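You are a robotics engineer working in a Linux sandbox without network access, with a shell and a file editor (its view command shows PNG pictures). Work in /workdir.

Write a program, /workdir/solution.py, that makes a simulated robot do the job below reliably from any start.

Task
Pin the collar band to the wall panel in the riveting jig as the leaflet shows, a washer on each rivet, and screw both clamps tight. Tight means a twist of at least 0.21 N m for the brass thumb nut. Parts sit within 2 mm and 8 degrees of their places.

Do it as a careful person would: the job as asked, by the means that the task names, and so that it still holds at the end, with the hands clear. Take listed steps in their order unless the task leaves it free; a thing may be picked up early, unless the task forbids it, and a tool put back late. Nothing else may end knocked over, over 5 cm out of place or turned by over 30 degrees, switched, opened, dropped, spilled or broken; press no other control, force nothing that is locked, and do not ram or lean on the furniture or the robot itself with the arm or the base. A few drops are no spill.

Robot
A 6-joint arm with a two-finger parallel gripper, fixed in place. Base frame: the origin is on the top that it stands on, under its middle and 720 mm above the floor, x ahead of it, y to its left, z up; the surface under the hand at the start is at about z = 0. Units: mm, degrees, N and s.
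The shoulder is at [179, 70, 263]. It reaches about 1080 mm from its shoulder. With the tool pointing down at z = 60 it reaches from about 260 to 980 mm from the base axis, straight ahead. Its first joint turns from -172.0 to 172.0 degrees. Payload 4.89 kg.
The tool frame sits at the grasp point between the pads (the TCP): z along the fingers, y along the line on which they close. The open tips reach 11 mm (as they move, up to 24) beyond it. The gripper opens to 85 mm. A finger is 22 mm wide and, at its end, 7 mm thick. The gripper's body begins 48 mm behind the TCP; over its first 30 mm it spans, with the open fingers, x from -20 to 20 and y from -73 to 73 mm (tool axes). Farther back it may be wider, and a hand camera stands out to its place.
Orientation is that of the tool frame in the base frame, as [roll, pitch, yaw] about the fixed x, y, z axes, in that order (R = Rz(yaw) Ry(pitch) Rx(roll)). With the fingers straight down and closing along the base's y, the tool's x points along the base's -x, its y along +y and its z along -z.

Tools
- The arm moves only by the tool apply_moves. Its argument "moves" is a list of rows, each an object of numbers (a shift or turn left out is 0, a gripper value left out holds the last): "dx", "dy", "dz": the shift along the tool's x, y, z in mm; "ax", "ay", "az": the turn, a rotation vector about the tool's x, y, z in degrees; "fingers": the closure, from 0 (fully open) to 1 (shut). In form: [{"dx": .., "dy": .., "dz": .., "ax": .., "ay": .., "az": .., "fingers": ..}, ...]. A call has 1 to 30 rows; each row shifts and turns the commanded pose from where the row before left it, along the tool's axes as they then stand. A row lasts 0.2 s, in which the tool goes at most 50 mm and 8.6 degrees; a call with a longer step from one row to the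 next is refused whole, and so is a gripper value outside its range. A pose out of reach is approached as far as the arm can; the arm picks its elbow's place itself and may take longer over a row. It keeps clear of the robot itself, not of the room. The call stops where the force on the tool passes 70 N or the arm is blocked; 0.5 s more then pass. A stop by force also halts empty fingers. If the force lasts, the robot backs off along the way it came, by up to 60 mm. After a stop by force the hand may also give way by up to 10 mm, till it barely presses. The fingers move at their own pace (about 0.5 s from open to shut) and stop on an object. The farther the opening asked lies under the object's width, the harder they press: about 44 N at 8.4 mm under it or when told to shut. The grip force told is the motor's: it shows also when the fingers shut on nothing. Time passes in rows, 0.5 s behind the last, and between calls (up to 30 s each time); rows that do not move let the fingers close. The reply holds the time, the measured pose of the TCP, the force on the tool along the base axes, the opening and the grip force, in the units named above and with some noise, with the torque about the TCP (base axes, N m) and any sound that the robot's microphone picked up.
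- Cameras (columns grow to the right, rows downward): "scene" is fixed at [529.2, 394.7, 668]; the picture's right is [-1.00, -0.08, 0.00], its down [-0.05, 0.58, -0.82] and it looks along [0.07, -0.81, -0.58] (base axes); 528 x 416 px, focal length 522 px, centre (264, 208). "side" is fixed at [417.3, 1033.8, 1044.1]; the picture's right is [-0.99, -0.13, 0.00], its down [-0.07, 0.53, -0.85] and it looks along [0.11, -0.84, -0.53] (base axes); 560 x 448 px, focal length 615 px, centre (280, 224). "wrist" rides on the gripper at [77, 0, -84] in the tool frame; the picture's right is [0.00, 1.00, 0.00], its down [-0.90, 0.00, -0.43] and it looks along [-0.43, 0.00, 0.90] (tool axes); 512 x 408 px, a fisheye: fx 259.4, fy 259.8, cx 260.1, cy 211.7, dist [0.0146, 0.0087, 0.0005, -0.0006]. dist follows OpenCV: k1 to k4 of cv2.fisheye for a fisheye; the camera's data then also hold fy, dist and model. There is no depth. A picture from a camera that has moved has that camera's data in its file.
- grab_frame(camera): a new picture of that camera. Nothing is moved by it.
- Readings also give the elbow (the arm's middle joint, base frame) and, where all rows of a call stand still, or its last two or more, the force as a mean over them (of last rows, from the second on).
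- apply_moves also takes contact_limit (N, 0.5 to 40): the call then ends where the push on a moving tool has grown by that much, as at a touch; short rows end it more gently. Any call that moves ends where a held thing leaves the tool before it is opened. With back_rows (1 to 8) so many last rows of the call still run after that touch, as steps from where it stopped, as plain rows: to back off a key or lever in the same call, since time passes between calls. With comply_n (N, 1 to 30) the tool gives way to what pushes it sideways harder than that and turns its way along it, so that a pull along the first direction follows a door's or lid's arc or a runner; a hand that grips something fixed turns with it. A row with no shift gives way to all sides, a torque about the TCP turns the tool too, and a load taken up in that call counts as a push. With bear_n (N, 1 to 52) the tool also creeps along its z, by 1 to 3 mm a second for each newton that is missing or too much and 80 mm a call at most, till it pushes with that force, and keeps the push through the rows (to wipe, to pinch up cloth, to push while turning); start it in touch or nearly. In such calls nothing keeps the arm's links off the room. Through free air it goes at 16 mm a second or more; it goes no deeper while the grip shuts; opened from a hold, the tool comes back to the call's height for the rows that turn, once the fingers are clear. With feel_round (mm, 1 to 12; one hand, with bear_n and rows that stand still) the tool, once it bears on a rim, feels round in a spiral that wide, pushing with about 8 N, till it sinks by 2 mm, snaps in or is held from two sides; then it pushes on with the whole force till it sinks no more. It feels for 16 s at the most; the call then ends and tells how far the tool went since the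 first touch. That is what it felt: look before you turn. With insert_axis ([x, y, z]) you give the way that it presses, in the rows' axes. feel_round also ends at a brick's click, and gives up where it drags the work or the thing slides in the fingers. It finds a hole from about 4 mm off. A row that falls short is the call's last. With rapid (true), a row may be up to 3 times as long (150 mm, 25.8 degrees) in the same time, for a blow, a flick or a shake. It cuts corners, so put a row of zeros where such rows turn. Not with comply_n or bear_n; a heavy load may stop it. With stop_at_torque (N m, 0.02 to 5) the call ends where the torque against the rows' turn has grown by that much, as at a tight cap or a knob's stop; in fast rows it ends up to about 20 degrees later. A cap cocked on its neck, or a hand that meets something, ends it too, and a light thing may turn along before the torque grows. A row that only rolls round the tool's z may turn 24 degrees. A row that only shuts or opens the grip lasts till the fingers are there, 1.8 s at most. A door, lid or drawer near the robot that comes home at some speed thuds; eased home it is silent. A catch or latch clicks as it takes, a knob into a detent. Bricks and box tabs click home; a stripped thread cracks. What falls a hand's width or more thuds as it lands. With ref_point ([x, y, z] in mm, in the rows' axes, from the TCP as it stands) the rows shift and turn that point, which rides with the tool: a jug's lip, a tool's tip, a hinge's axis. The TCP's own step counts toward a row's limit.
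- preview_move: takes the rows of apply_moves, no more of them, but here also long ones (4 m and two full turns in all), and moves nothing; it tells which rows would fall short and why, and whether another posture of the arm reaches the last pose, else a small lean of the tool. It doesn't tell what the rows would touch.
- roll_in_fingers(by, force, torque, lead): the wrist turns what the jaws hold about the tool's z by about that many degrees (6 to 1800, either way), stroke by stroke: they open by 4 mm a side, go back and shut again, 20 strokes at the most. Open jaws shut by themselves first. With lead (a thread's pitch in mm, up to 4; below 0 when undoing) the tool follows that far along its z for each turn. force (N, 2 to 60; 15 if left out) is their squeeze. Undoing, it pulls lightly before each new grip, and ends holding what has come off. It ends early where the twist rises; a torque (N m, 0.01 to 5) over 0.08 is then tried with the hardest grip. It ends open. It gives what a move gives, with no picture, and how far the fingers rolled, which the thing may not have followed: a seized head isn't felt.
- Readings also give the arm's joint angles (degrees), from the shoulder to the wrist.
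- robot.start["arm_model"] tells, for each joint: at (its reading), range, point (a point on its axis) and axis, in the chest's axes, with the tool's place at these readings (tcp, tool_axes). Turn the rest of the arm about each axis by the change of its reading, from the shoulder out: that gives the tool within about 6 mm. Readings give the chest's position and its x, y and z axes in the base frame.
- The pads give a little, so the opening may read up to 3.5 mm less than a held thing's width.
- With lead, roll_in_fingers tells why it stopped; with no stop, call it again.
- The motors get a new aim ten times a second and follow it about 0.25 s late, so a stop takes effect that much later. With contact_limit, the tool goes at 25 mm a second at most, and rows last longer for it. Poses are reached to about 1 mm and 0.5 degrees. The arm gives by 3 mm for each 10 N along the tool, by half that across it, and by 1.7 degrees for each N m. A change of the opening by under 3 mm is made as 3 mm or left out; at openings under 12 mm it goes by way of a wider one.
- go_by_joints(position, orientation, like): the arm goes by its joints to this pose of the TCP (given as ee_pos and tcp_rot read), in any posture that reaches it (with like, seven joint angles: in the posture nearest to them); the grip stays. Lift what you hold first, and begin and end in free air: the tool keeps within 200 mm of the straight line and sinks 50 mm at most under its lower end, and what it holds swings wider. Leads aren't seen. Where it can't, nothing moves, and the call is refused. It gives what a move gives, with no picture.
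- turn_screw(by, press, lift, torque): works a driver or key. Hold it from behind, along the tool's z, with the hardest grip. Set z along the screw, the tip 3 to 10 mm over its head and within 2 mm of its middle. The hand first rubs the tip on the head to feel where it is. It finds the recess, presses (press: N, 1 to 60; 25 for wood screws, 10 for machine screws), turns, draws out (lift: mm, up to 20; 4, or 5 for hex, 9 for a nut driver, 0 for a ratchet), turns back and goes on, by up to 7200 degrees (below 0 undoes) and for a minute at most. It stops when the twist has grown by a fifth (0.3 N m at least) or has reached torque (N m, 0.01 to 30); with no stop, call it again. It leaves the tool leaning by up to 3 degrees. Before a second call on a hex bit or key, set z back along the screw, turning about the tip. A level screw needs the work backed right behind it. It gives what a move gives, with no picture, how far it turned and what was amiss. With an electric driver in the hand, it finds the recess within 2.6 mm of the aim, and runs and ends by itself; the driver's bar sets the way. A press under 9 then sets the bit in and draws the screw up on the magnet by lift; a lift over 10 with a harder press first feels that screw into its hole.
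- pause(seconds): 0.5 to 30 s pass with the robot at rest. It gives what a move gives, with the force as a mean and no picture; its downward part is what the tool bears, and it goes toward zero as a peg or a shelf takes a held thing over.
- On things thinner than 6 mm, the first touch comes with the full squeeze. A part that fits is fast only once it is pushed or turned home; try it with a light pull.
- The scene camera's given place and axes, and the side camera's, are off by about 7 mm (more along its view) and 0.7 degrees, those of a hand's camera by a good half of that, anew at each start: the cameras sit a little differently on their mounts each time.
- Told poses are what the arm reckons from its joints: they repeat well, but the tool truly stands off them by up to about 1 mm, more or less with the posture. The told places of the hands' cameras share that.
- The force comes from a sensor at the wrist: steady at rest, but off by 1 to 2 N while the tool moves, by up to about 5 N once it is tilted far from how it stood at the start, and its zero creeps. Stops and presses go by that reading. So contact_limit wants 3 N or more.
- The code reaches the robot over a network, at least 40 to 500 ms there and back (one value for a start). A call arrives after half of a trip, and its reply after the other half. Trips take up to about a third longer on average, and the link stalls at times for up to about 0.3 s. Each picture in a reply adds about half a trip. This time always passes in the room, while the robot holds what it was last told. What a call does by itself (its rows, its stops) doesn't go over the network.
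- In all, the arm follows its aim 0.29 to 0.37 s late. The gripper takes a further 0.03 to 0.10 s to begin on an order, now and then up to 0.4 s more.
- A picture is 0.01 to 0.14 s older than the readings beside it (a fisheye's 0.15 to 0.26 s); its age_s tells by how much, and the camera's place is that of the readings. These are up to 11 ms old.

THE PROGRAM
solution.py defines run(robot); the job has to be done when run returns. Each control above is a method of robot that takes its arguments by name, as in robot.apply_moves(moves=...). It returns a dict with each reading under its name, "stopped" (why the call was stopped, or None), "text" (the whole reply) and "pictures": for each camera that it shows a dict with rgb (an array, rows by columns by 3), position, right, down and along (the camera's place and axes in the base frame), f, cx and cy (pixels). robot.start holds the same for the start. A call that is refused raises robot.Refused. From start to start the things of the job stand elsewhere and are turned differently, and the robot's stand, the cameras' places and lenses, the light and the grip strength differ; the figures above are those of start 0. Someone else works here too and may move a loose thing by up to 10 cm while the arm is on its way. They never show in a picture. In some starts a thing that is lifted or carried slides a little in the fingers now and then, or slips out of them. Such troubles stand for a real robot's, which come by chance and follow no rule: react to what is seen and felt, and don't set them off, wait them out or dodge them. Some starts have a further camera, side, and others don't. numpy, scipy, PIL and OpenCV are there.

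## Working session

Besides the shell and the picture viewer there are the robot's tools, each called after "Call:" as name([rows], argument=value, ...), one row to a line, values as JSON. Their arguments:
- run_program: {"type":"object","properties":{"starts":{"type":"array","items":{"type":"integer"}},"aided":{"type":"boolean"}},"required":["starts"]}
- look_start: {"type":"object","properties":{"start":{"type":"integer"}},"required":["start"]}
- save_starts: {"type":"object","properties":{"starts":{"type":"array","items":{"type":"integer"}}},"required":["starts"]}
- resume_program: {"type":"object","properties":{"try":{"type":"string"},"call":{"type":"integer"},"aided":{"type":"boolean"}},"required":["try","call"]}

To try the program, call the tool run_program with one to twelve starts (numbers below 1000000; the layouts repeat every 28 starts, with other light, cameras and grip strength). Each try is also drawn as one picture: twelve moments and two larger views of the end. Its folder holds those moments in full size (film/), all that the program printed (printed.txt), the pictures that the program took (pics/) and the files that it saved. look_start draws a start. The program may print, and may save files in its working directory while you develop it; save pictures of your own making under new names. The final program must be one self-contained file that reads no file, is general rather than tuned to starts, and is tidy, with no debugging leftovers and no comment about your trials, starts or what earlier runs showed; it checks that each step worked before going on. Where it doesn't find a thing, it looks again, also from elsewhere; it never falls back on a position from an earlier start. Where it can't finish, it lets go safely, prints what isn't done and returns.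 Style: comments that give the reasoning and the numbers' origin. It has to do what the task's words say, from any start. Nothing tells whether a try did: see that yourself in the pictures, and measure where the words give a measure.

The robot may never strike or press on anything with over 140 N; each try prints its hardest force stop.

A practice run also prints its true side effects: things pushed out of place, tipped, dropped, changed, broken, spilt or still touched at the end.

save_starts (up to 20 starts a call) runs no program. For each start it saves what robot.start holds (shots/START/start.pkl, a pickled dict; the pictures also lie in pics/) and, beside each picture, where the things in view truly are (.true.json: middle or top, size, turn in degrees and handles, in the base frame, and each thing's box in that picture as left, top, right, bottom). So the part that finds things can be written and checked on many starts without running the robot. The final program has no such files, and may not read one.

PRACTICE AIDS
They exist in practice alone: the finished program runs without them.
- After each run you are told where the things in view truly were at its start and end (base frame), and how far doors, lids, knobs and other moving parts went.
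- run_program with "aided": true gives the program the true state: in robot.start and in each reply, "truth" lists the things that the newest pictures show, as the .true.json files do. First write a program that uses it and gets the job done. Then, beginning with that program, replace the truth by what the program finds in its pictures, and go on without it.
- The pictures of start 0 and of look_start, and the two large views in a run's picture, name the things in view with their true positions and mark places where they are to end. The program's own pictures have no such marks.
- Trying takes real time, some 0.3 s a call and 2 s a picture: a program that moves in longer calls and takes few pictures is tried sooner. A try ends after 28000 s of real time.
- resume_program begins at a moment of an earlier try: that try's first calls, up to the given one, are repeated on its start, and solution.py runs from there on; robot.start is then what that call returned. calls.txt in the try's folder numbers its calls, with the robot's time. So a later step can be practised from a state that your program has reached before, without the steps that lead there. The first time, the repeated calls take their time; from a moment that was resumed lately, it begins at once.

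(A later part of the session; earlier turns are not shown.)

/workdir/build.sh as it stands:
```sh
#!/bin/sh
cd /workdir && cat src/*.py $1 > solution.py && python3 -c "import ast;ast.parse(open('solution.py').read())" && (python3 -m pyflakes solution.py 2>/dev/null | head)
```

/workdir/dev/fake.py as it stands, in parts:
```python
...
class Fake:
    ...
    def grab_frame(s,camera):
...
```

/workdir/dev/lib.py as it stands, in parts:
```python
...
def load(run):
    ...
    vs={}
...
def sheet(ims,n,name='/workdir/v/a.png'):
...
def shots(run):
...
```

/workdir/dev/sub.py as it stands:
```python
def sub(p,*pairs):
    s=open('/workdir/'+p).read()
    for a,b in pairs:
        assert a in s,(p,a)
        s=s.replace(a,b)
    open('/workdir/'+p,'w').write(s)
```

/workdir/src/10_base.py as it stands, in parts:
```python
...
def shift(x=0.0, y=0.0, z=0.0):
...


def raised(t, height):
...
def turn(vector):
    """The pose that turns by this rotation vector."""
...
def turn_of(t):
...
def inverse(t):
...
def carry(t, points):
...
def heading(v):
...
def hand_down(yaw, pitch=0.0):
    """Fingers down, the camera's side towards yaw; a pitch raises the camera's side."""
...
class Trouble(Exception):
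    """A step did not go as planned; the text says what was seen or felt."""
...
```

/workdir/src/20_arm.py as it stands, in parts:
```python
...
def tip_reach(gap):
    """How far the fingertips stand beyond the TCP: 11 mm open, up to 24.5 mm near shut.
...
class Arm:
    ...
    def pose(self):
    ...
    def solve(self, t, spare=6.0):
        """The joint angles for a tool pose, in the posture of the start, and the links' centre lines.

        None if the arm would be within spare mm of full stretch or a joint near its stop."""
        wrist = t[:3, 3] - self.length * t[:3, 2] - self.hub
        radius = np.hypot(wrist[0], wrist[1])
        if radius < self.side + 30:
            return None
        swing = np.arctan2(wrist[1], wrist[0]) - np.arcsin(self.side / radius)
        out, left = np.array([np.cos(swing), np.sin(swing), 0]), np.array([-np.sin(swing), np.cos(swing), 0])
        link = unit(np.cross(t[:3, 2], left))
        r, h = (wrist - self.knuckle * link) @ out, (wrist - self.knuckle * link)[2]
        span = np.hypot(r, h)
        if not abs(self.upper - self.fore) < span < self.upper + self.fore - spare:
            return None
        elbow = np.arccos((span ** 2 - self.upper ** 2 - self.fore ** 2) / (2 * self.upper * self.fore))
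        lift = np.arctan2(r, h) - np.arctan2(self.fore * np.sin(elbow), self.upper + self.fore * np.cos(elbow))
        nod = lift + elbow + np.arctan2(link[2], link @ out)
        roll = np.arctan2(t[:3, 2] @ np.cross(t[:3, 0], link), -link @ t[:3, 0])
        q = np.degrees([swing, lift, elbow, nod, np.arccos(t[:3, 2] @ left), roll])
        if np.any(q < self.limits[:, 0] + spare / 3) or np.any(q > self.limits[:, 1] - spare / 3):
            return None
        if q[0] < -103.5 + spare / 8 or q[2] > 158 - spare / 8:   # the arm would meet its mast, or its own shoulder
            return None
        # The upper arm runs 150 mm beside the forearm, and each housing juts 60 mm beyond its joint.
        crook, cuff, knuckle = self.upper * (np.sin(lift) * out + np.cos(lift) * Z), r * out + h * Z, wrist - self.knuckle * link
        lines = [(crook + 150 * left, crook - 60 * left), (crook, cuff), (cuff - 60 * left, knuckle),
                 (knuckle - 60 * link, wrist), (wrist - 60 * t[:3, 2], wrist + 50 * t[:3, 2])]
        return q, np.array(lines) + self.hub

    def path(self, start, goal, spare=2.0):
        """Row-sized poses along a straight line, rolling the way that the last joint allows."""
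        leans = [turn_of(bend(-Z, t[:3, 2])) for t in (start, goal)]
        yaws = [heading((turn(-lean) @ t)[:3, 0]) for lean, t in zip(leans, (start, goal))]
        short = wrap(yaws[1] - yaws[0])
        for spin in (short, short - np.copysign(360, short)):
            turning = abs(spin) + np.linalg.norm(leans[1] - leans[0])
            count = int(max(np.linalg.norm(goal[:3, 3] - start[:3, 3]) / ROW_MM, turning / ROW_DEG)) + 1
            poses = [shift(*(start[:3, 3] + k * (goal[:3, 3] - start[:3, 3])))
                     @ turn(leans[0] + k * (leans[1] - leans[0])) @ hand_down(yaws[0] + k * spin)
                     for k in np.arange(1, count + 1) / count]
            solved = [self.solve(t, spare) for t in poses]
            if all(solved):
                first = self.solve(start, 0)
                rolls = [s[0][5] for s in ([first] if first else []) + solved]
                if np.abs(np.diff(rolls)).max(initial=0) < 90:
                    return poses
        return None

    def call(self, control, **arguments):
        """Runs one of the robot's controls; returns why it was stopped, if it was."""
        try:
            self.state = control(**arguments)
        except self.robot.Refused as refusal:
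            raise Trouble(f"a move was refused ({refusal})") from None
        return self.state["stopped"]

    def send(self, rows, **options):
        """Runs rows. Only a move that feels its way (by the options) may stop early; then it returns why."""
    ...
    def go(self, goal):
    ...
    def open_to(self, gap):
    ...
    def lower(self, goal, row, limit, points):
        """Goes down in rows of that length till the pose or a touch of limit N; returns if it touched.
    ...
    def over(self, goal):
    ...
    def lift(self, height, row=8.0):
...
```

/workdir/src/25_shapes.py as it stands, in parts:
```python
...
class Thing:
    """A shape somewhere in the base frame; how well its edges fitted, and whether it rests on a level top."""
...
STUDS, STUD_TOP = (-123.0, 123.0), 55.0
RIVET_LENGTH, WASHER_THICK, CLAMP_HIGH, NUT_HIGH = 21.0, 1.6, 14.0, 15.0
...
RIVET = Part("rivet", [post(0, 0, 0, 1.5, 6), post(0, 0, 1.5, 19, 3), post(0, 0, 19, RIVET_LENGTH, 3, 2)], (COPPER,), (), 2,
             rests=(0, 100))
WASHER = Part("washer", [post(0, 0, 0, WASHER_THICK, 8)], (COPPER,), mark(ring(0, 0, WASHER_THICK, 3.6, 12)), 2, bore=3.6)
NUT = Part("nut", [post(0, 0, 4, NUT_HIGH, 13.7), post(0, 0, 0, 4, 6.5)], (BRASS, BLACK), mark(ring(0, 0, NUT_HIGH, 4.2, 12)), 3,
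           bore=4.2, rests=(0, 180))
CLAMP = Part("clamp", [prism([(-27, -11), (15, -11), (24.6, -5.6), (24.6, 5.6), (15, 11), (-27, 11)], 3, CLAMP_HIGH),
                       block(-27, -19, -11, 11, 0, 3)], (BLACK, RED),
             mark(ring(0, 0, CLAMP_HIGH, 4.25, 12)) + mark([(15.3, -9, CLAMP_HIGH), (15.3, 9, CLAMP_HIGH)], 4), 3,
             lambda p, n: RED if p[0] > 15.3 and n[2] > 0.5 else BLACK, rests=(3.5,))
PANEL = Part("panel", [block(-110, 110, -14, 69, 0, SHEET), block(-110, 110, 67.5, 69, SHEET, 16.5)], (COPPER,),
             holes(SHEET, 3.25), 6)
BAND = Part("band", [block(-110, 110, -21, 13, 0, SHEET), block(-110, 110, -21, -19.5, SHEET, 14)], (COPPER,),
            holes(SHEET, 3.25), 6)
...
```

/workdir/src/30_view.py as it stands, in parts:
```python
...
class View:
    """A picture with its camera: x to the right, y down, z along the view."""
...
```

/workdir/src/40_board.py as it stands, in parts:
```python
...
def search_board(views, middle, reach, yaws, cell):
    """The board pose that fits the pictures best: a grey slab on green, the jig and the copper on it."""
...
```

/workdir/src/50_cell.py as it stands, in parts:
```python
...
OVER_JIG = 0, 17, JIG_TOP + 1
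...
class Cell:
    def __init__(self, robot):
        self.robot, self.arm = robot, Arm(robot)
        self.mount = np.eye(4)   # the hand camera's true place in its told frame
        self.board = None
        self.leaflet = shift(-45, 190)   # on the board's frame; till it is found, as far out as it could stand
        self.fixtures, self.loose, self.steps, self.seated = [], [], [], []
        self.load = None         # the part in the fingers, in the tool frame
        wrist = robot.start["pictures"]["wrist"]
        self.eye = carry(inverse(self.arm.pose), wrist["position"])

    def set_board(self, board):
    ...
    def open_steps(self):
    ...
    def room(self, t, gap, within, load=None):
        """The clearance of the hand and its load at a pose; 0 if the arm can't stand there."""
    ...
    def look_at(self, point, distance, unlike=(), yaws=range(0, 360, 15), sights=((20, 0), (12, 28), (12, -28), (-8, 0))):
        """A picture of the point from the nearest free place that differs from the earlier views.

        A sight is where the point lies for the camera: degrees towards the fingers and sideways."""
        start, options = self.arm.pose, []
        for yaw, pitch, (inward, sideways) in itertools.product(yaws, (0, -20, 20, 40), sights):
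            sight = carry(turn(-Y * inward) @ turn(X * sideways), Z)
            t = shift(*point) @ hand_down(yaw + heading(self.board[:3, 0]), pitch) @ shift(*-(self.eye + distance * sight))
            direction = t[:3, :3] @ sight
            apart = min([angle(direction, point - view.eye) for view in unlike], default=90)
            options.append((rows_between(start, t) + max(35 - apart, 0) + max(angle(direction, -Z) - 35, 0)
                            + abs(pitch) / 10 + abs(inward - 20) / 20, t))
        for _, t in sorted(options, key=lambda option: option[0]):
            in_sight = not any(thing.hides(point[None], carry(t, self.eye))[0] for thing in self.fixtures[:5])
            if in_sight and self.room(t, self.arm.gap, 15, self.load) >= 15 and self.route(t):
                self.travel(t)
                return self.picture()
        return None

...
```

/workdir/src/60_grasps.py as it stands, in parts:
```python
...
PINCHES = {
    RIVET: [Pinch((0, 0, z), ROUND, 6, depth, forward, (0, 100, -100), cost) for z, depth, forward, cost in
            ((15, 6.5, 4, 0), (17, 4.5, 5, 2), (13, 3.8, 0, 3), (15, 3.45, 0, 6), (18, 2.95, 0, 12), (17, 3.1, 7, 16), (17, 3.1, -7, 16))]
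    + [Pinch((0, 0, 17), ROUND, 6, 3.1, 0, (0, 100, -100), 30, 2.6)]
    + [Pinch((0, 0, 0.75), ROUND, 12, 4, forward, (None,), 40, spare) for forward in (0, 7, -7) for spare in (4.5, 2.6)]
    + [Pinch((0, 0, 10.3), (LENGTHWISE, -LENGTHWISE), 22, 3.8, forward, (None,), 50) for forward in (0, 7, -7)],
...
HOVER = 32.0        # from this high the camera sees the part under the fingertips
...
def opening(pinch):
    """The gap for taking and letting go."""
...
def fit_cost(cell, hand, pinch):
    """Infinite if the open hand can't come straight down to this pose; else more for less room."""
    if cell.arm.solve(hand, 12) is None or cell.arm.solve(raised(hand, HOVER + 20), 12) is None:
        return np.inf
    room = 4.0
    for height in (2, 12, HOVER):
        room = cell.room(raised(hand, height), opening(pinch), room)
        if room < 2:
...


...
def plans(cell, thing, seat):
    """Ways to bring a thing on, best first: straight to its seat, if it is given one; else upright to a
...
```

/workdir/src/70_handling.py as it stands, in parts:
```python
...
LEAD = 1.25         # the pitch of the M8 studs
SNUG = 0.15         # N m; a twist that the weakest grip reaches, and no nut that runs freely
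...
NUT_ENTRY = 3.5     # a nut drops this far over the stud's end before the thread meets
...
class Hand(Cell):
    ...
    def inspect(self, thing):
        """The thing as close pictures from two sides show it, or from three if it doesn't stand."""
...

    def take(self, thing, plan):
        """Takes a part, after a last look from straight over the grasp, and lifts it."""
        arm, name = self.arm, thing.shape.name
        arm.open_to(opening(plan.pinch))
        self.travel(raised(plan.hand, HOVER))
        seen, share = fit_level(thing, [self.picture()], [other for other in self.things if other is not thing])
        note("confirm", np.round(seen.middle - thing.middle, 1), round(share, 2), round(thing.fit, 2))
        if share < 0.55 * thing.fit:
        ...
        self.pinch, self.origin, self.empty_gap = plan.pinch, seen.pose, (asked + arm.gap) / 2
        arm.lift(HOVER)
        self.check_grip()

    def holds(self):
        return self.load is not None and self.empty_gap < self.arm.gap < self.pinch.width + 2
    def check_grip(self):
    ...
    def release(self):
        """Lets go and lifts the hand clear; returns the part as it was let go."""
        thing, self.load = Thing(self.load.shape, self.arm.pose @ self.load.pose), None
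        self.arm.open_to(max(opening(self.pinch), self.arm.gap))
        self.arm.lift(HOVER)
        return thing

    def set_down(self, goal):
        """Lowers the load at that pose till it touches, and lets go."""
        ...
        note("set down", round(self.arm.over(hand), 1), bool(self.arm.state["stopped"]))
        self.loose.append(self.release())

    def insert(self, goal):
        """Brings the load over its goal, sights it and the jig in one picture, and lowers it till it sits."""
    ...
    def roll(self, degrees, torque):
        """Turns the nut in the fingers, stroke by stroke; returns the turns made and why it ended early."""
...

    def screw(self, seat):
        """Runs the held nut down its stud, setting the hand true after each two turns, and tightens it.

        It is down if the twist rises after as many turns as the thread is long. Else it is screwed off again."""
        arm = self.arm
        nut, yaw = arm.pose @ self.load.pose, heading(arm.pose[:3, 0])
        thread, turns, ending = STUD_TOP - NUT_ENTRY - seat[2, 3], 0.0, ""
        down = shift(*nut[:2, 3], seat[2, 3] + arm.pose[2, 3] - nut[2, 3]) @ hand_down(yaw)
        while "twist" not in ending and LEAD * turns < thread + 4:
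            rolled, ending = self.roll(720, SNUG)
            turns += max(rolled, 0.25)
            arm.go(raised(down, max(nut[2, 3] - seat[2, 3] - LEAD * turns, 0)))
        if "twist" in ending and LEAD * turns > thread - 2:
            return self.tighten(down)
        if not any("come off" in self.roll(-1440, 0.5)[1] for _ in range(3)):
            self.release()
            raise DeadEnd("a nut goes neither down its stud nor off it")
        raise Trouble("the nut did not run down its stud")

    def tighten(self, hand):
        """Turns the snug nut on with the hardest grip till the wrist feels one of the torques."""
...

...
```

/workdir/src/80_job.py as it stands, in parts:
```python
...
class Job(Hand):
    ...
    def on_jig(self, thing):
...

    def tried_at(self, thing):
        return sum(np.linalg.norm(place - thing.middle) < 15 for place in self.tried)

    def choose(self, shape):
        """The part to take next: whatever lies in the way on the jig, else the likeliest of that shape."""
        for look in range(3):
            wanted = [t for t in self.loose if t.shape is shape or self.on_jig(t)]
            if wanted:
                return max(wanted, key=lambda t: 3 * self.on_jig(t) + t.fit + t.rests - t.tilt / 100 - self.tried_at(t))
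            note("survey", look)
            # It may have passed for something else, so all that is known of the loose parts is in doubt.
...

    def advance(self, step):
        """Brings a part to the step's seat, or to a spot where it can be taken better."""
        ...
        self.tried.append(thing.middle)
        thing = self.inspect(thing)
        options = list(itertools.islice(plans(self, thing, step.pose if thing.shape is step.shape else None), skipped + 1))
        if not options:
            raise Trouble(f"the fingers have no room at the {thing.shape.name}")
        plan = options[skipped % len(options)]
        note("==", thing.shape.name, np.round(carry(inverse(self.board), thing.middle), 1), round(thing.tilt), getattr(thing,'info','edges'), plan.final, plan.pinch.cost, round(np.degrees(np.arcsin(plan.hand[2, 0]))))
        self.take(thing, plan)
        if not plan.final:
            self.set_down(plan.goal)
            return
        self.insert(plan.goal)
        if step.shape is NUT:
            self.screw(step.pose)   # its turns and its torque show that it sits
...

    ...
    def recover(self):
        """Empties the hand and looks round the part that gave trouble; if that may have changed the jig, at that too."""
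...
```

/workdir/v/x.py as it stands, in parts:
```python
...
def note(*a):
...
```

```bash
cd /workdir && grep -v "slide\|anchor\|confirm\| off \|sits" runs/021_start122/log.txt | awk '/broke the/{f=1} f' | grep -v "STOP.*held thing" | cut -c1-170 | head -60; ls runs/021_start124/pics; grep -h TROUBLE runs/021_start112/log.txt; for s in 114 115 117 119 120 122 123 139; do awk '/broke the/{exit} /TROUBLE|survey/' runs/021_start$s/log.txt | sed "s/^/$s /" | cut -c1-150; done
```

```text
  857 c483 p101 TROUBLE a move was refused (the controller broke the call off; the robot may have moved) [ 47. 175.  19.]
  930 c498 p107 == nut [-122.7   -0.1   51.5] 0 (1447, 0.95, 0.69, True, 2) True 0 0
  947 c511 p108 down None [-0.4  0.2  0. ]
  948 c512 p108 shut 27.7 31.2 [-2.6, 1.2, 1.4]
  950 c513 p108 TROUBLE a move was stopped in row 5: the held thing left the tool [-123.   -0.   50.]
  971 c527 p114 == nut [-123.1   -0.4   51.5] 0 (1418, 0.93, 0.7, True, 2) True 4 0
  985 c537 p115 down None [-0.2  0.2  0.6]
  987 c538 p115 shut 27.4 31.8 [-1.3, 0.6, 1.0]
  988 c539 p115 TROUBLE a move was stopped in row 5: the held thing left the tool [-123.   -1.   51.]
 1008 c553 p121 == nut [-123.    -0.1   51.5] 0 (1440, 0.96, 0.68, True, 2) True 5 0
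 1026 c566 p122 down None [ 0.5 -0.3 -0.3]
 1028 c567 p122 shut 27.7 31.6 [-3.5, 1.1, 0.3]
 1029 c568 p122 TROUBLE a move was stopped in row 5: the held thing left the tool [-123.   -1.   51.]
 1051 c582 p128 == nut [-214.2 -101.8   19.5] 0 (1520, 0.99, 0.72, True, 2) False 0 15
 1069 c595 p129 down None [ 0.  -0.9 -0.3]
 1070 c596 p129 shut 27.4 32.2 [-0.5, 1.4, 0.5]
 1080 c600 p129 set down 0.2 False
 1089 c606 p131 == nut [-122.9   -0.2   51.5] 0 (1443, 0.92, 0.68, True, 2) True 12 0
 1105 c619 p132 down None [ 0.  -0.4 -0.7]
 1106 c620 p132 shut 0.0 22.5 [-1.6, 1.0, 5.4]
 1106 c620 p132 TROUBLE the fingers shut to 0 mm on the nut [-123.   -1.   51.]
 1129 c634 p138 == nut [-100.2 -190.2    7.5] 0 (1543, 0.99, 0.71, True, 2) True 0 0
 1141 c640 p139 down None [ 0.1 -0.2 -0.4]
 1142 c641 p139 shut 28.1 31.6 [-0.6, 0.2, 0.1]
 1146 c644 p140 load [-0.6 -0.3 -0. ] 0.9 true [ 0.9  0.4 -0.6] tilt 2/0
 1152 c649 p140 in 14.1 of 11.0 True [-0.3, 0.5, 1.0]
 1170 c650 p140 felt 13.1 [-0.8  3.1] None
 1171 c652 p141 load [-0.2 -0.2 -0. ] 0.94 true [ 1.4  0.4 -1.2] tilt 0/1
 1182 c662 p141 in 13.2 of 11.0 True [-0.1, 0.6, 0.5]
 1200 c663 p141 felt 12.7 [-0.4  3.2] None
 1201 c665 p142 load [-0.9  0.  -0.1] 0.9 true [ 2.9  0.1 -1.8] tilt 0/1
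 1212 c675 p142 in 12.5 of 11.0 True [-0.4, 0.5, 0.1]
 1230 c676 p142 felt 12.2 [-0.6  3.1] None
 1231 c678 p143 load [-0.3 -0.  -0.1] 0.9 true [ 3.3  0.8 -2.1] tilt 0/1
 1242 c688 p143 in 11.9 of 11.0 True [-0.7, 0.7, 0.4]
 1259 c689 p143 felt 9.7 [-0.1 -3. ] None
 1261 c691 p144 load [-0.9 -0.2 -0.1] 0.57 true [ 4.6 -0.5 -4.8] tilt 0/1
 1272 c701 p144 in 9.9 of 11.0 True [-0.3, 0.4, 0.6]
 1290 c702 p144 felt 9.5 [ 3.2 -0. ] None
 1291 c704 p145 load [-0.1  0.  -0.1] 0.6 true [ 4.2  0.6 -3.9] tilt 0/1
 1298 c709 p145 in 10.0 of 11.0 True [0.1, 0.9, 0.4]
 1315 c710 p145 felt 9.6 [3.3 0.2] None
 1316 c711 p145 TROUBLE the nut did not go on [-100. -190.    8.]
 1327 c715 p145 set down -0.6 False
 1349 c729 p151 == nut [-100.5 -187.3    7.5] 0 (1546, 0.99, 0.78, True, 2) True 4 0
 1365 c740 p152 down None [-0.2 -0.3  0.5]
 1366 c741 p152 shut 27.4 32.1 [-1.2, 0.6, 0.2]
 1371 c744 p153 load [-0.1 -0.2  0. ] 0.87 true [ 1.5 -0.1 -0. ] tilt 1/0
 1380 c752 p153 in 14.3 of 11.0 True [-0.7, 0.4, 0.3]
 1398 c753 p153 felt 13.8 [2.9 1. ] None
 1399 c755 p154 load [-0.5 -0.1 -0. ] 0.97 true [ 2.4 -0.  -0.4] tilt 0/0
 1409 c764 p154 in 13.5 of 11.0 True [-0.6, 0.5, 0.2]
 1426 c765 p154 felt 13.6 [2.7 1.2] None
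 1428 c767 p155 load [ 0.2 -0.1  0. ] 0.93 true [ 1.8 -0.3 -0.9] tilt 0/1
 1439 c777 p155 in 13.6 of 11.0 True [-0.5, 0.0, 0.5]
 1456 c778 p155 felt 13.3 [-1.1  3.1] None
 1457 c780 p156 load [-0.7 -0.1 -0.1] 0.93 true [ 2.7 -0.3 -1.6] tilt 0/1
 1469 c790 p156 in 13.3 of 11.0 True [-0.2, 0.7, 0.0]
 1486 c791 p156 felt 13.3 [-0.  3.] None
 1487 c793 p157 load [ 0.3 -0.   0.1] 0.87 true [ 2.   0.3 -1.1] tilt 0/1
000_scene.json
000_scene.png
000_side.json
000_side.png
000_wrist.json
000_wrist.png
001_scene.json
001_scene.png
002_wrist.json
002_wrist.png
003_scene.json
003_scene.png
004_wrist.json
004_wrist.png
005_scene.json
005_scene.png
006_wrist.json
006_wrist.png
  411 c220 p43 TROUBLE a move was stopped in row 9: the held thing left the tool [ 99. 155.  25.]
  676 c356 p70 TROUBLE the washer is not where it was seen [234. 131.  21.]
117   175 c82 p25 TROUBLE the rivet is no longer where it was [252.  91.  22.]
119   272 c137 p32 survey 0
122   529 c328 p69 survey 0
123   169 c92 p24 TROUBLE the rivet is not where it was seen [179. 165.  22.]
139   558 c314 p64 survey 0
139   821 c463 p97 TROUBLE the nut is no longer where it was [-159.  125.   20.]
```

```bash
cd /workdir && grep -v "slide\|anchor\|confirm\| off \|sits" runs/021_start122/log.txt | tail -22 | cut -c1-200; for s in 119 122 139; do grep -A1 "survey 0" runs/021_start$s/log.txt | head -2 | cut -c1-120; done
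```

```text
 1787 c930 p179 felt 12.7 [-0.3  3.4] None
 1788 c932 p180 load [0.2 0.  0. ] 0.97 true [ 1.  -0.4 -2.2] tilt 0/1
 1799 c942 p180 in 12.8 of 11.0 True [0.2, -0.3, 0.7]
 1817 c943 p180 felt 12.6 [-0.1  3.8] None
 1818 c944 p180 TROUBLE the nut did not go on [-101. -188.    7.]
 1823 c946 p180 STOP stopped in row 12: the held thing left the tool; the commanded pose is now the measured one 0.0 
 1823 c946 p180 TROUBLE a move was stopped in row 12: the held thing left the tool [-101. -188.    7.]
 1844 c960 p186 == nut [-123.7   -0.5   51.5] 0 (1411, 0.96, 0.66, True, 2) False 4 0
 1858 c968 p187 down None [0.2 0.3 0. ]
 1859 c969 p187 shut 27.4 32.1 [-2.0, 0.5, 0.3]
 1860 c970 p187 STOP stopped in row 5: the held thing left the tool; the commanded pose is now the measured one 0.0 
 1860 c970 p187 TROUBLE a move was stopped in row 5: the held thing left the tool [-122.   -0.   51.]
 1881 c984 p193 == nut [-123.1   -0.6   51.5] 0 (1423, 0.94, 0.69, True, 2) False 5 0
 1899 c997 p194 down None [1.  0.3 0.1]
 1900 c998 p194 shut 27.7 31.8 [-0.9, 0.3, 0.1]
 1901 c999 p194 STOP stopped in row 5: the held thing left the tool; the commanded pose is now the measured one 0.0 
 1901 c999 p194 TROUBLE a move was stopped in row 5: the held thing left the tool [-124.   -1.   51.]
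 1927 c1015 p201 == nut [-123.    -0.4   50.6] 3 (1986, 0.91, 0.77, False, 3) True 5 1
 1947 c1028 p202 down None [ 0.9 -0.1  0.5]
 1948 c1029 p202 shut 28.1 31.9 [-2.5, -1.4, 0.2]
 1950 c1030 p202 STOP stopped in row 5: the held thing left the tool; the commanded pose is now the measured one 0.0 
 1950 c1030 p202 TROUBLE a move was stopped in row 5: the held thing left the tool [-123.   -0.   51.]
  272 c137 p32 survey 0
  334 c161 p44 == rivet [324.7 172.1  22.5] 0 (289, 0.89, 0.68, True, 2) True 0 0
  529 c328 p69 survey 0
  569 c352 p81 == washer [204.9   5.2  24.8] 0 (254, 0.83, 0.89, True, 2) True 0 0
  558 c314 p64 survey 0
  606 c338 p76 == washer [342.9   5.2  24.8] 0 (276, 0.84, 0.96, True, 2) True 0 0
```

```bash
cd /workdir && cat > tmp.py <<'E'
exec(open('dev/lib.py').read())
exec(open('dev/fake.py').read())
import json
f=Fake(12)
def pic(n):
    d=json.load(open(f'runs/021_start124/pics/{n}.json'));d['rgb']=cv2.imread(f'runs/021_start124/pics/{n}.png')[:,:,::-1];return d
c=Job(f)
vs=[View(pic('000_scene')),View(pic('000_wrist'),c.arm.pose,85)]
b=search_board(vs,(100,0),900,np.arange(0,360,3),10)
print(b[:3,3],heading(b[:3,0]),c.arm.pose[:3,3],json.load(open('runs/021_start124/pics/000_wrist.json'))['position'],carry(c.arm.pose,c.eye))
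c.set_board(b)
sheet([cv2.resize(v.rgb[:,:,::-1].astype(np.uint8),(640,510)) for v in vs],2)
c.picture=lambda:'pic'
print(c.look_at(carry(c.board, OVER_JIG), 380, sights=[(12, 0)], yaws=(90, 270)))
E
python3 tmp.py
```

```text
[ 290. -430.    0.] -90.00000000000001 [ 358.5 -467.   302.4] [-60.1, -503.2, 413.5] [ 280.8 -467.3  386.6]
pic
```

View /workdir/v/a.png

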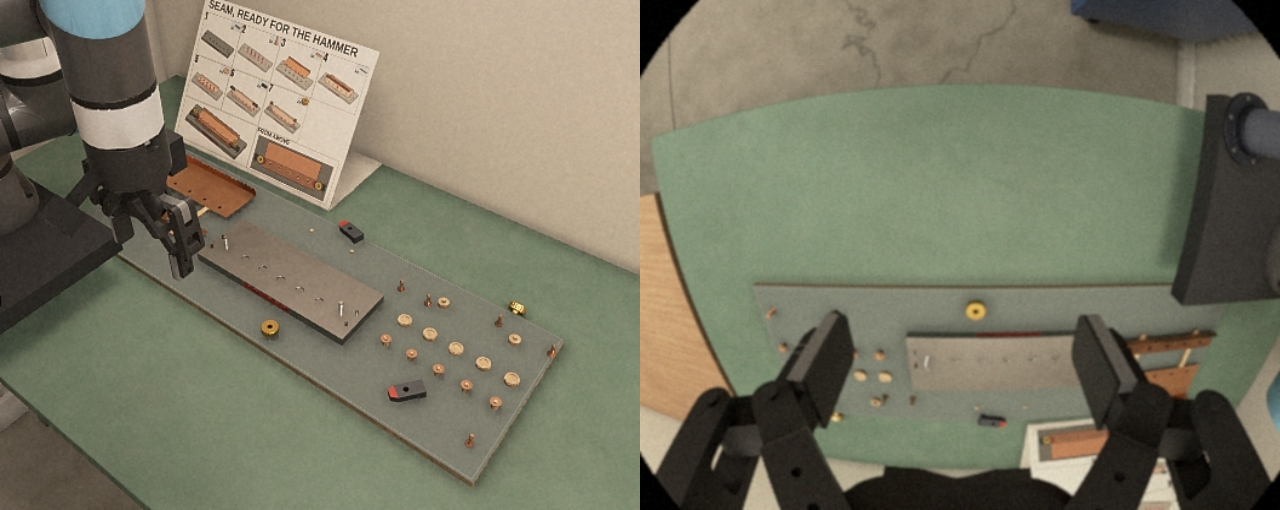

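```bash
cd /workdir && grep tighten runs/021_start136/log.txt | tail -1 | cut -c1-200; python3 - <<'E'
exec(open('dev/sub.py').read())
sub('src/20_arm.py',
("""        if q[0] < -103.5 + spare / 8 or q[2] > 158 - spare / 8:   # the arm would meet its mast, or its own shoulder
            return None
""",""),
("""    def path(self, start, goal, spare=2.0):""",
"""    def can_work_at(self, t):
        \"\"\"Is the pose well within reach, and the arm off its mast (first joint) and its own shoulder (elbow)?\"\"\"
        solved = self.solve(t, 12)
        return solved is not None and solved[0][0] > -102 and solved[0][2] < 156.5

    def path(self, start, goal, spare=2.0):"""),
("""        except self.robot.Refused as refusal:
""","""        except self.robot.Refused as refusal:
            self.state = self.robot.pause(seconds=0.5)   # a call that was broken off may have moved the arm
"""))
sub('src/60_grasps.py',
("    if cell.arm.solve(hand, 12) is None or cell.arm.solve(raised(hand, HOVER + 20), 12) is None:",
 "    if not (cell.arm.can_work_at(hand) and cell.arm.can_work_at(raised(hand, HOVER + 20))):"))
sub('src/50_cell.py',
("            if in_sight and self.room(t,","            if in_sight and self.arm.can_work_at(t) and self.room(t,"))
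sub('src/70_handling.py',
('''    def take(self, thing, plan):
        """Takes a part, after a last look from straight over the grasp, and lifts it."""''',
'''    def grip(self, thing, plan):
        """Grips a part, after a last look from straight over the grasp."""'''),
('''        arm.lift(HOVER)
        self.check_grip()

    def holds''','''
    def take(self, thing, plan):
        self.grip(thing, plan)
        self.arm.lift(HOVER)
        self.check_grip()

    def holds'''),
('''        """Lets go and lifts the hand clear; returns the part as it was let go."""
        thing, self.load = Thing(self.load.shape, self.arm.pose @ self.load.pose), None
        self.arm.open_to(max(opening(self.pinch), self.arm.gap))
        self.arm.lift(HOVER)
        return thing
''','''        self.load = None
        self.arm.open_to(max(opening(self.pinch), self.arm.gap))
        self.arm.lift(HOVER)
'''),
('''        self.loose.append(self.release())
''','''        self.loose.append(Thing(self.load.shape, self.arm.pose @ self.load.pose))
        self.release()
'''))
s=open('src/70_handling.py').read()
a=s.index('    def screw(self, seat):');b=s.index('    def tighten(self, hand):')
s=s[:a]+'''    def screw(self, seat):
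        """Runs the held nut down its stud, setting the hand true after each turn, and tightens it.

        It is down if the twist rises after as many turns as it had to go. Else it is screwed off again."""
        arm, load, self.load = self.arm, self.load, None   # should anything go amiss, it is left on the stud
        nut, yaw = arm.pose @ load.pose, heading(arm.pose[:3, 0])
        height, turns, ending = nut[2, 3] - seat[2, 3], 0.0, ""
        thread = min(STUD_TOP - NUT_ENTRY - seat[2, 3], height)
        down = shift(*nut[:2, 3], arm.pose[2, 3] - height) @ hand_down(yaw)
        while "twist" not in ending and LEAD * turns < thread + 4:
            rolled, ending = self.roll(360, SNUG)
            turns += max(rolled, 0.25)
            arm.go(raised(down, max(height - LEAD * turns, 0)))
        if "twist" in ending and LEAD * turns > thread - 2:
            return self.tighten(down)
        if any("come off" in self.roll(-360, 0.5)[1] for _ in range(9)):
            self.load = load
        raise Trouble("the nut did not run down its stud")

'''+s[b:]
open('src/70_handling.py','w').write(s)
E
sed -n 1,62p src/80_job.py | grep -n "" | sed -n '14,18p'
```

```text
 1383 c625 p98 tighten 0.24 21.1 stopped in row 3: the torque grew by the amount asked; the commanded pose is now the measured one [0.1, 0.04, -0.01]
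14:        self.tried = []     # the places of all earlier ones: a part that is still there is tried later, or otherwise
15:
16:    def on_jig(self, thing):
17:        return inside(carry(inverse(self.board) @ thing.pose, thing.shape.edge)[:, :2], (JIG.box[0][:2], JIG.box[1][:2]), 0).any()
18:
```

```bash
cd /workdir && python3 - <<'E'
exec(open('dev/sub.py').read())
sub('src/80_job.py',
('''    def tried_at(self, thing):''','''    def stud_of(self, thing):
        """The open step on whose stud the thing is, if it is a nut that was left there."""
        for step in self.open_steps:
            if thing.shape is step.shape is self.open_steps[0].shape is NUT and thing.tilt < 10:
                x, y, z = carry(inverse(step.pose), thing.pose[:3, 3])
                if np.hypot(x, y) < 2.5 and step.pose[2, 3] + z < STUD_TOP - 1:
                    return step
        return None

    def tried_at(self, thing):'''),
('''        for look in range(3):
            wanted = [t for t in self.loose if t.shape is shape or self.on_jig(t)]
            if wanted:
                return max(wanted, key=lambda t: 3 * self.on_jig(t) + t.fit + t.rests - t.tilt / 100 - self.tried_at(t))
''','''        for look in range(3):
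            wanted = [t for t in self.loose if self.stud_of(t)] or [t for t in self.loose if t.shape is shape or self.on_jig(t)]
            if wanted:
                return max(wanted, key=lambda t: 3 * self.on_jig(t) + t.fit + t.rests - t.tilt / 100 - self.tried_at(t))
'''),
('''"""The part to take next: whatever lies in the way on the jig, else the likeliest of that shape."""''',
 '''"""The part to take next: a nut left on a stud, or what lies in the way on the jig, or the likeliest of that shape."""'''),
('''        thing = self.inspect(thing)
        options''','''        thing = self.inspect(thing)
        begun = self.stud_of(thing)
        if begun:   # the stud holds it upright
            step, thing.pose = begun, pose(thing.middle - NUT.middle)
        options'''),
('''        self.take(thing, plan)
        if not plan.final:
            self.set_down(plan.goal)
            return
        self.insert(plan.goal)
''','''        if begun and plan.final:
            self.grip(thing, plan)
        else:
            self.take(thing, plan)
            if not plan.final:
                return self.set_down(plan.goal)
            self.insert(plan.goal)
'''))
E
sed -n 36,72p src/80_job.py; grep -n "roll_in" runs/021_start136/calls.txt | head -5; grep -h "tighten" runs/020*/log.txt | awk '{print $5,$6,$7,$9,$10,$(NF-2),$(NF-1),$NF}' | tr '\n' ';'
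```

```text
                return max(wanted, key=lambda t: 3 * self.on_jig(t) + t.fit + t.rests - t.tilt / 100 - self.tried_at(t))
            note("survey", look)
            # It may have passed for something else, so all that is known of the loose parts is in doubt.
            self.scan(self.survey(SURVEYS[1 - look % 2]), self.board[:3, 3], 900, self.loose)
        raise Trouble(f"no loose {shape.name} is to be seen")

    def advance(self, step):
        """Brings a part to the step's seat, or to a spot where it can be taken better."""
        thing = self.choose(step.shape)
        self.focus, self.touched = thing.middle, False
        skipped = self.tried_at(thing)
        self.tried.append(thing.middle)
        thing = self.inspect(thing)
        begun = self.stud_of(thing)
        if begun:   # the stud holds it upright
            step, thing.pose = begun, pose(thing.middle - NUT.middle)
        options = list(itertools.islice(plans(self, thing, step.pose if thing.shape is step.shape else None), skipped + 1))
        if not options:
            raise Trouble(f"the fingers have no room at the {thing.shape.name}")
        plan = options[skipped % len(options)]
        note("==", thing.shape.name, np.round(carry(inverse(self.board), thing.middle), 1), round(thing.tilt), getattr(thing,'info','edges'), plan.final, plan.pinch.cost, round(np.degrees(np.arcsin(plan.hand[2, 0]))))
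        if begun and plan.final:
            self.grip(thing, plan)
        else:
            self.take(thing, plan)
            if not plan.final:
                return self.set_down(plan.goal)
            self.insert(plan.goal)
        if step.shape is NUT:
            self.screw(step.pose)   # its turns and its torque show that it sits
        self.release()
        if step.shape is not NUT and not self.is_there(step, [self.picture()]):
            raise Trouble(f"the {step.shape.name} does not sit in its place")
        self.seated.append(step)
        self.loose = [thing for thing in self.loose if thing.shape in self.missing]   # any others were mistaken

    def is_there(self, step, views):
684:684 999.8 s roll_in_fingers
686:686 1047.2 s roll_in_fingers
688:688 1094.7 s roll_in_fingers
690:690 1113.8 s roll_in_fingers
739:739 1242.4 s roll_in_fingers
0.32 25.9 None 0.13, 0.08] [-0.12, 0.13, 0.08];0.28 25.7 stopped row 3: [-0.07, 0.08, -0.11];0.32 25.2 stopped row 10: [-0.18, 0.13, -0.04];0.32 35.5 stopped row 11: [-0.14, 0.08, -0.03];0.32 34.4 stopped row 24: [-0.04, 0.1, -0.05];0.32 25.2 stopped row 22: [0.0, -0.05, -0.1];0.32 27.0 stopped row 9: [-0.08, -0.06, -0.07];0.32 20.1 None 0.02, 0.15] [-0.05, 0.02, 0.15];0.28 19.9 stopped row 26: [0.08, -0.07, -0.04];0.32 19.7 None 0.04, 0.0] [0.06, 0.04, 0.0];0.28 20.1 stopped row 17: [0.06, 0.0, -0.03];0.32 41.6 stopped row 12: [0.03, 0.06, -0.14];0.32 25.6 stopped row 10: [-0.04, -0.09, -0.13];0.32 25.1 stopped row 12: [0.13, -0.08, -0.1];0.32 33.5 stopped row 15: [-0.12, -0.25, -0.09];0.32 34.1 stopped row 17: [-0.09, -0.08, -0.24];0.32 22.1 None -0.07, 0.18] [0.18, -0.07, 0.18];0.28 21.9 None -0.04, 0.18] [0.11, -0.04, 0.18];0.24 21.7 stopped row 9: [0.13, -0.1, -0.03];0.32 43.8 stopped row 7: [-0.09, 0.01, -0.14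];0.32 43.5 stopped row 8: [-0.12, 0.1, -0.16];0.32 37.0 stopped row 15: [-0.04, 0.11, -0.15];0.32 36.8 stopped row 8: [-0.04, 0.14, -0.11];0.32 38.9 stopped row 20: [-0.03, 0.04, -0.11];0.32 39.1 stopped row 9: [0.22, 0.16, -0.19];0.32 21.4 None -0.02, 0.06] [0.18, -0.02, 0.06];0.28 22.1 stopped row 19: [0.09, 0.0, -0.03];0.32 22.3 None -0.01, 0.12] [0.08, -0.01, 0.12];0.28 22.0 None 0.06, 0.07] [0.2, 0.06, 0.07];0.24 21.9 stopped row 14: [0.14, 0.06, -0.04];
```

```bash
cd /workdir && python3 - <<'E'
exec(open('dev/sub.py').read())
sub('src/80_job.py',
('''        if begun:   # the stud holds it upright
            step, thing.pose = begun, pose(thing.middle - NUT.middle)
        options = list(itertools.islice(plans(self, thing, step.pose if thing.shape is step.shape else None), skipped + 1))
''','''        if begun:   # the stud holds it upright
            step, thing.pose = begun, pose(thing.middle - NUT.middle)
        ways = (direct_plans if begun else plans)(self, thing, step.pose if thing.shape is step.shape else None)
        options = list(itertools.islice(ways, skipped + 1))
'''),("        if begun and plan.final:","        if begun:"))
E
cat dev/touch.py; sed -n '679,684p' runs/021_start136/calls.txt; grep -n "p9[34] " runs/021_start136/log.txt | grep -v slide | head -8 | cut -c1-150
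```

```text
def note(*a): pass
def run(robot):
    np.set_printoptions(suppress=True,linewidth=200,precision=2)
    cell=Cell(robot);arm=cell.arm
    first = [View(p, arm.pose if name == "wrist" else None, arm.gap) for name, p in robot.start["pictures"].items() if name != "side"]
    cell.survey=lambda: [];cell.scan=lambda *a:None
    cell.find_board()
    out=[]
    base=cell.board@shift(0,45,JIG_TOP)@hand_down(90)
    if cell.room(raised(base,60),85,5)<5: base=cell.board@shift(0,45,JIG_TOP)@hand_down(270)
    base=cell.board@shift(0,45,JIG_TOP)@hand_down(0 if cell.arm.solve(raised(cell.board@shift(0,45,JIG_TOP)@hand_down(0),60),30) else 180)
    cell.travel(raised(base,70))
    for gap in (0,16,25,38,60):
        arm.open_to(gap)
        t=raised(base,tip_reach(arm.gap)) ; t=cell.board@shift(0,45 if gap<30 else 30,0)@inverse(cell.board@shift(0,45,0))@t
        if gap>=30: t=cell.board@shift(0,0,0)@inverse(cell.board)@raised(base,tip_reach(arm.gap))
        t=cell.board@shift(0,18,JIG_TOP+tip_reach(arm.gap))@inverse(cell.board@shift(0,45,JIG_TOP))@base if gap>30 else raised(base,tip_reach(arm.gap))
        t=shift(*(cell.board[:3,0]*20))@t
        arm.go(raised(t,8));arm.go(raised(t,2.5),rest=2);f0=arm.force[2]
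        r=[]
        for k in range(9):
            arm.send([dict(dz=1.0),{},{},{}])
            r.append((round(arm.pose[2,3]-t[2,3],1),round(arm.force[2]-f0,1)))
            if arm.force[2]-f0>9: break
        print(gap,arm.gap,[(float(a),float(b)) for a,b in r[-5:]])
        arm.lift(12)
    # landing errors: commanded pose tracked in the tool frame
    arm.go(raised(base,90),rest=2);c=arm.pose;T0=c
    for name,rows,opt in [('z1x4 lim',[dict(dz=1)]*4,dict(contact_limit=4)),('z-4',[dict(dz=-4)],{}),('z1.5',[dict(dz=1.5)],{}),('z1.5x.5',[dict(dz=1.5,dx=.5)],{}),('z-3x-.5',[dict(dz=-3,dx=-.5)],{})]*5:
        arm.send(rows,**opt)
        for m in rows: c=c@shift(m.get('dx',0),m.get('dy',0),m.get('dz',0))
        e=inverse(c)@arm.pose;out.append(f"{name} {e[:3,3]} {turn_of(e)}")
    open('log.txt','w').write('\n'.join(out))
679 952.4 s apply_moves
680 953.5 s apply_moves
681 954.9 s apply_moves
682 956.0 s apply_moves
683 958.4 s apply_moves
684 999.8 s roll_in_fingers
234:  924 c535 p93 confirm [-0.   0.1  0. ] 0.67 0.68
235:  938 c545 p93 down None [-0.6  0.2  0.4]
236:  940 c546 p93 shut 27.9 21.4 [-0.3, -0.9, 0.2]
241:  945 c549 p94 load [-0.5  0.1 -0. ] 0.74 true [ 0.3 -0.1 -0.8] tilt 0/0
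242:  945 c549 p94 anchor [-0.89 -0.06 -0.01] [0.9  0.45]
243:  956 c558 p94 off [[0.6, -0.3], [0.6, -0.3]]
244:  958 c559 p94 in 7.3 of 11.0 True [0.2, -0.8, 0.3]
245: 1000 c560 p94 roll 720.0 76.7 None [-179.6   -0.7   30.4]
```

```bash
cd /workdir && cat > dev/state.py <<'E'
"""usage: state.py RUN PIC -> literal state for a resumed experiment"""
import pickle,sys,numpy as np
s=pickle.load(open(f'/workdir/runs/{sys.argv[1]}/shots.pkl','rb'))[int(sys.argv[2])-1]
L=lambda t:t and (t[0],t[1].tolist())
print('\nSTATE=',dict(board=s['board'].tolist(),mount=s['mount'].tolist(),leaflet=s['leaflet'].tolist(),load=L(s['load']),loose=[L(t) for t in s['loose']],seated=[L(t) for t in s['seated']]))
print('''
def restore(robot):
    SH={s.name:s for s in (RIVET,NUT,CLAMP,WASHER,PANEL,BAND)};un=lambda t:t and Thing(SH[t[0]],np.array(t[1]))
    c=Job(robot);CELL.append(c);c.leaflet=np.array(STATE['leaflet']);c.set_board(np.array(STATE['board']));c.mount=np.array(STATE['mount'])
    c.loose=[un(t) for t in STATE['loose']];c.load=un(STATE['load'])
    c.seated=[s for s in c.steps if any(s.shape.name==t[0] and np.allclose(s.pose,t[1]) for t in STATE['seated'])]
    return c
''')
E
cat > dev/exp3.py <<'E'
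def _run(robot):
    robot.start.setdefault('pictures',{})
    if 'wrist' not in robot.start['pictures']: robot.start['pictures']['wrist']=robot.grab_frame(camera='wrist')['pictures']['wrist']
    c=restore(robot);arm=c.arm;step=c.open_steps[0]
    c.pinch=PINCHES[NUT][0];c.empty_gap=14;c.origin=c.load.pose;c.touched=True;c.focus=step.middle
    def yaw(label):
        t=robot.grab_frame(camera='wrist')['truth'];n=[x for x in t if x['name'].endswith('nut') and np.linalg.norm(x['centre']-step.middle)<15]
        note('YAW',label,[(x['yaw'],x['centre']) for x in n],arm.state['torque'],arm.state['contact_force'])
    n=[0];roll=robot.roll_in_fingers
    class R:
        Refused=robot.Refused
        def __getattr__(s,k): return getattr(robot,k)
        def roll_in_fingers(s,**k):
            n[0]+=1;r=roll(**k)
            if n[0]==2: raise robot.Refused('injected')
            return r
    c.robot=arm.robot=R()
    tight=c.tighten;H=[]
    def tighten(hand):
        H.append(hand);yaw('snug');tight(hand);yaw('tight')
    c.tighten=tighten
    try: c.screw(step.pose)
    except Trouble as t:
        note('TROUBLE',t);c.recover();c.advance(step)
    note('seated',len(c.seated))
    top=step.pose[2,3]+NUT_HIGH
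    for bear,torque in ((30,.2),(30,.26),(40,.32),(40,.4)):
        arm.open_to(15)
        hand=pose((*H[0][:2,3],top+tip_reach(15)),H[0][:3,:3])@turn(-Z*20)
        arm.go(raised(hand,8));arm.lower(raised(hand,-2),1,4,[(0,0,0)]);note('touch',arm.over(hand),arm.gap)
        arm.send([{}]*8,bear_n=bear);note('bear',arm.over(hand),arm.gap,arm.state['contact_force'],arm.state['torque'])
        p0=arm.pose
        st=arm.send([{"az":1.5}]*30,bear_n=bear,stop_at_torque=torque)
        note('press',bear,torque,st,(inverse(p0)@arm.pose)[:3,3].round(1),turn_of(inverse(p0)@arm.pose).round(1),arm.gap,arm.state['contact_force'],arm.state['torque'])
        arm.lift(25);yaw('pressed')
E
python3 dev/state.py 021_start136 94 > /tmp/st.py; cat dev/trace.py /tmp/st.py dev/exp3.py > /tmp/x.py; ./build.sh /tmp/x.py
```

```text
(no output)
```

Call:
resume_program(try="021_start136", call=683, aided=true)

```text
start 136: the program ran to its end; ended at 1298 s after 99 calls; force stops 0; side effects: none; picture: runs/022_start136/film.png
truly, at the start (base frame, mm): toothed wall panel middle [393.0, -142.0, 28.0], turned -90.0 degrees; lipped collar band middle [286.0, -142.0, 27.0], turned -90.0 degrees; flat-head rivet middle [196.0, -437.0, 23.0], turned 127.0 degrees; copper washer middle [290.0, -645.0, 25.0], turned -90.0 degrees; flat-head rivet middle [332.0, -797.0, 23.0], turned 105.0 degrees; copper washer middle [290.0, -691.0, 25.0], turned -90.0 degrees; flat-head rivet middle [404.0, -603.0, 23.0], turned -107.0 degrees; copper washer middle [290.0, -737.0, 25.0], turned -90.0 degrees; flat-head rivet middle [413.0, -560.0, 23.0], turned -97.0 degrees; copper washer middle [290.0, -783.0, 25.0], turned -90.0 degrees; flat-head rivet middle [207.0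, -703.0, 23.0], turned 173.0 degrees; copper washer middle [290.0, -829.0, 25.0], turned -90.0 degrees; strap clamp middle [398.0, -733.0, 18.0], turned 91.0 degrees; strap clamp middle [405.0, -641.0, 18.0], turned 5.0 degrees; brass thumb nut middle [195.0, -254.0, 20.0], turned 4.0 degrees; brass thumb nut middle [439.0, -454.0, 20.0], turned 5.0 degrees
truly, at the end (base frame, mm): toothed wall panel middle [313.0, -440.0, 38.0], turned -90.0 degrees; lipped collar band middle [281.0, -441.0, 38.0], turned -90.0 degrees; flat-head rivet middle [285.0, -361.0, 38.0], turned 126.0 degrees; copper washer middle [285.0, -481.0, 33.0], turned -89.0 degrees; flat-head rivet middle [286.0, -521.0, 38.0], turned 113.0 degrees; copper washer middle [286.0, -441.0, 33.0], turned -66.0 degrees; flat-head rivet middle [285.0, -481.0, 38.0], turned -106.0 degrees; copper washer middle [286.0, -520.0, 33.0], turned -72.0 degrees; flat-head rivet middle [285.0, -401.0, 38.0], turned -96.0 degrees; copper washer middle [286.0, -361.0, 33.0], turned -112.0 degrees; flat-head rivet middle [285.0, -441.0, 38.0], turned -179.0 degrees; copper washer middle [285.0, -400.0, 33.0], turned -66.0 degrees; strap clamp middle [285.0, -564.0, 37.0], turned -90.0 degrees; strap clamp middle [285.0, -316.0, 37.0], turned 90.0 degrees; brass thumb nut middle [416.0, -261.0, 20.0], turned 1.0 degrees; brass thumb nut middle [285.0, -317.0, 51.0], turned -22.0 degrees
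Not done: the fingers slip on a nut before its twist reaches 0.24 N m.
seated 15 sim 1297 real 1285 pics 8 troubles 1
```

```bash
cd /workdir; grep -v "anchor\|sits" runs/022_start136/log.txt | cut -c1-260
```

```text
  978 c1 p0 roll 360.0 78.3 None [-179.8   -0.3   30.4]
 1005 c3 p0 TROUBLE a move was refused (injected)
 1042 c19 p7 == nut [-122.7   -0.    55.8] 0 (2240, 0.95, 0.73, False, 3) True 0 0
 1049 c22 p8 confirm [-0.4 -0.1  0. ] 0.75 0.73
 1058 c27 p8 down None [-0.   0.3  0.1]
 1059 c28 p8 shut 27.9 20.8 [-0.2, 3.3, 0.5]
 1088 c29 p8 roll 360.0 74.4 None [-179.9    0.2    0.1]
 1116 c31 p8 roll 360.0 74.1 None [-179.7   -0.1    0.8]
 1145 c33 p8 roll 360.0 73.0 None [-179.5    0.     0.3]
 1175 c35 p8 roll 360.0 71.3 None [-180.     0.1    0.2]
 1190 c37 p8 STOP the twist at the wrist rose to the torque asked for 42.3 
 1190 c37 p8 roll 8.0 72.9 the twist at the wrist rose to the torque asked for [179.9  -0.2 -24. ]
 1191 c38 p8 YAW snug [(-9.0, [285.0, -317.0, 51.0])] [0.09, -0.03, -0.01] [-0.2, -0.5, 0.7]
 1204 c41 p8 tighten 0.32 20.8 None [0.1, -0.11, 0.06]
 1218 c45 p8 tighten 0.28 20.6 None [0.07, 0.0, 0.09]
 1233 c49 p8 tighten 0.24 20.9 None [0.11, -0.04, 0.1]
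 1235 c50 p8 YAW tight [(-22.0, [285.0, -317.0, 51.0])] [0.02, 0.02, -0.01] [0.1, -0.1, 0.2]
 1238 c52 p8 seated 15
 1245 c55 p8 touch -0.6718191812300347 15.3
 1248 c56 p8 bear -0.8718191812300375 16.5 [0.0, 3.9, 30.0] [0.51, 0.07, -0.06]
 1249 c57 p8 STOP stopped in row 3: the torque grew by the amount asked; the commanded pose is now the measured one 15.3 
 1249 c57 p8 press 30 0.2 stopped in row 3: the torque grew by the amount asked; the commanded pose is now the measured one [-0.5  0.4 -0.1] [0.1 0.  2.5] 15.3 [-0.3, -0.4, 1.7] [0.02, -0.04, -0.01]
 1251 c58 p8 YAW pressed [(-22.0, [285.0, -317.0, 51.0])] [-0.03, -0.05, 0.0] [-0.4, 0.3, -0.3]
 1257 c61 p8 touch -0.771819181230029 15.3
 1259 c62 p8 bear -0.8718191812300375 16.8 [-1.2, 5.2, 29.5] [0.35, 0.13, -0.01]
 1264 c63 p8 STOP stopped in row 9: the torque grew by the amount asked; the commanded pose is now the measured one 15.3 
 1264 c63 p8 press 30 0.26 stopped in row 9: the torque grew by the amount asked; the commanded pose is now the measured one [-1.6  0.3 -0.2] [ 0.1 -0.2 10.3] 15.3 [0.7, 0.0, 1.4] [-0.04, 0.01, 0.01]
 1266 c64 p8 YAW pressed [(-22.0, [285.0, -317.0, 51.0])] [0.0, 0.1, -0.01] [0.7, 0.0, -0.1]
 1272 c67 p8 touch -0.6718191812300347 15.3
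 1274 c68 p8 bear -0.771819181230029 17.1 [0.2, 6.4, 38.5] [0.55, 0.22, 0.01]
 1280 c69 p8 STOP stopped in row 17: the torque grew by the amount asked; the commanded pose is now the measured one 15.3 
 1280 c69 p8 press 40 0.32 stopped in row 17: the torque grew by the amount asked; the commanded pose is now the measured one [-2.8 -0.6  0. ] [ 0.2 -0.2 21.6] 15.3 [0.9, -0.5, 1.5] [0.01, -0.01, 0.0]
 1282 c70 p8 YAW pressed [(-22.0, [285.0, -317.0, 51.0])] [0.01, 0.06, -0.01] [0.4, 0.0, -0.6]
 1289 c73 p8 touch -0.5718191812300262 15.3
 1291 c74 p8 bear -0.9718191812300319 17.1 [-4.0, 4.9, 40.7] [0.48, 0.07, 0.05]
 1296 c75 p8 STOP stopped in row 11: the torque grew by the amount asked; the commanded pose is now the measured one 15.3 
 1296 c75 p8 press 40 0.4 stopped in row 11: the torque grew by the amount asked; the commanded pose is now the measured one [-1.7  0.  -0.2] [ 0.1 -0.  14. ] 15.3 [0.7, -0.3, 1.8] [-0.01, -0.02, 0.01]
 1297 c76 p8 YAW pressed [(-22.0, [285.0, -317.0, 51.0])] [0.05, -0.05, -0.01] [-0.4, -0.3, -0.4]
```

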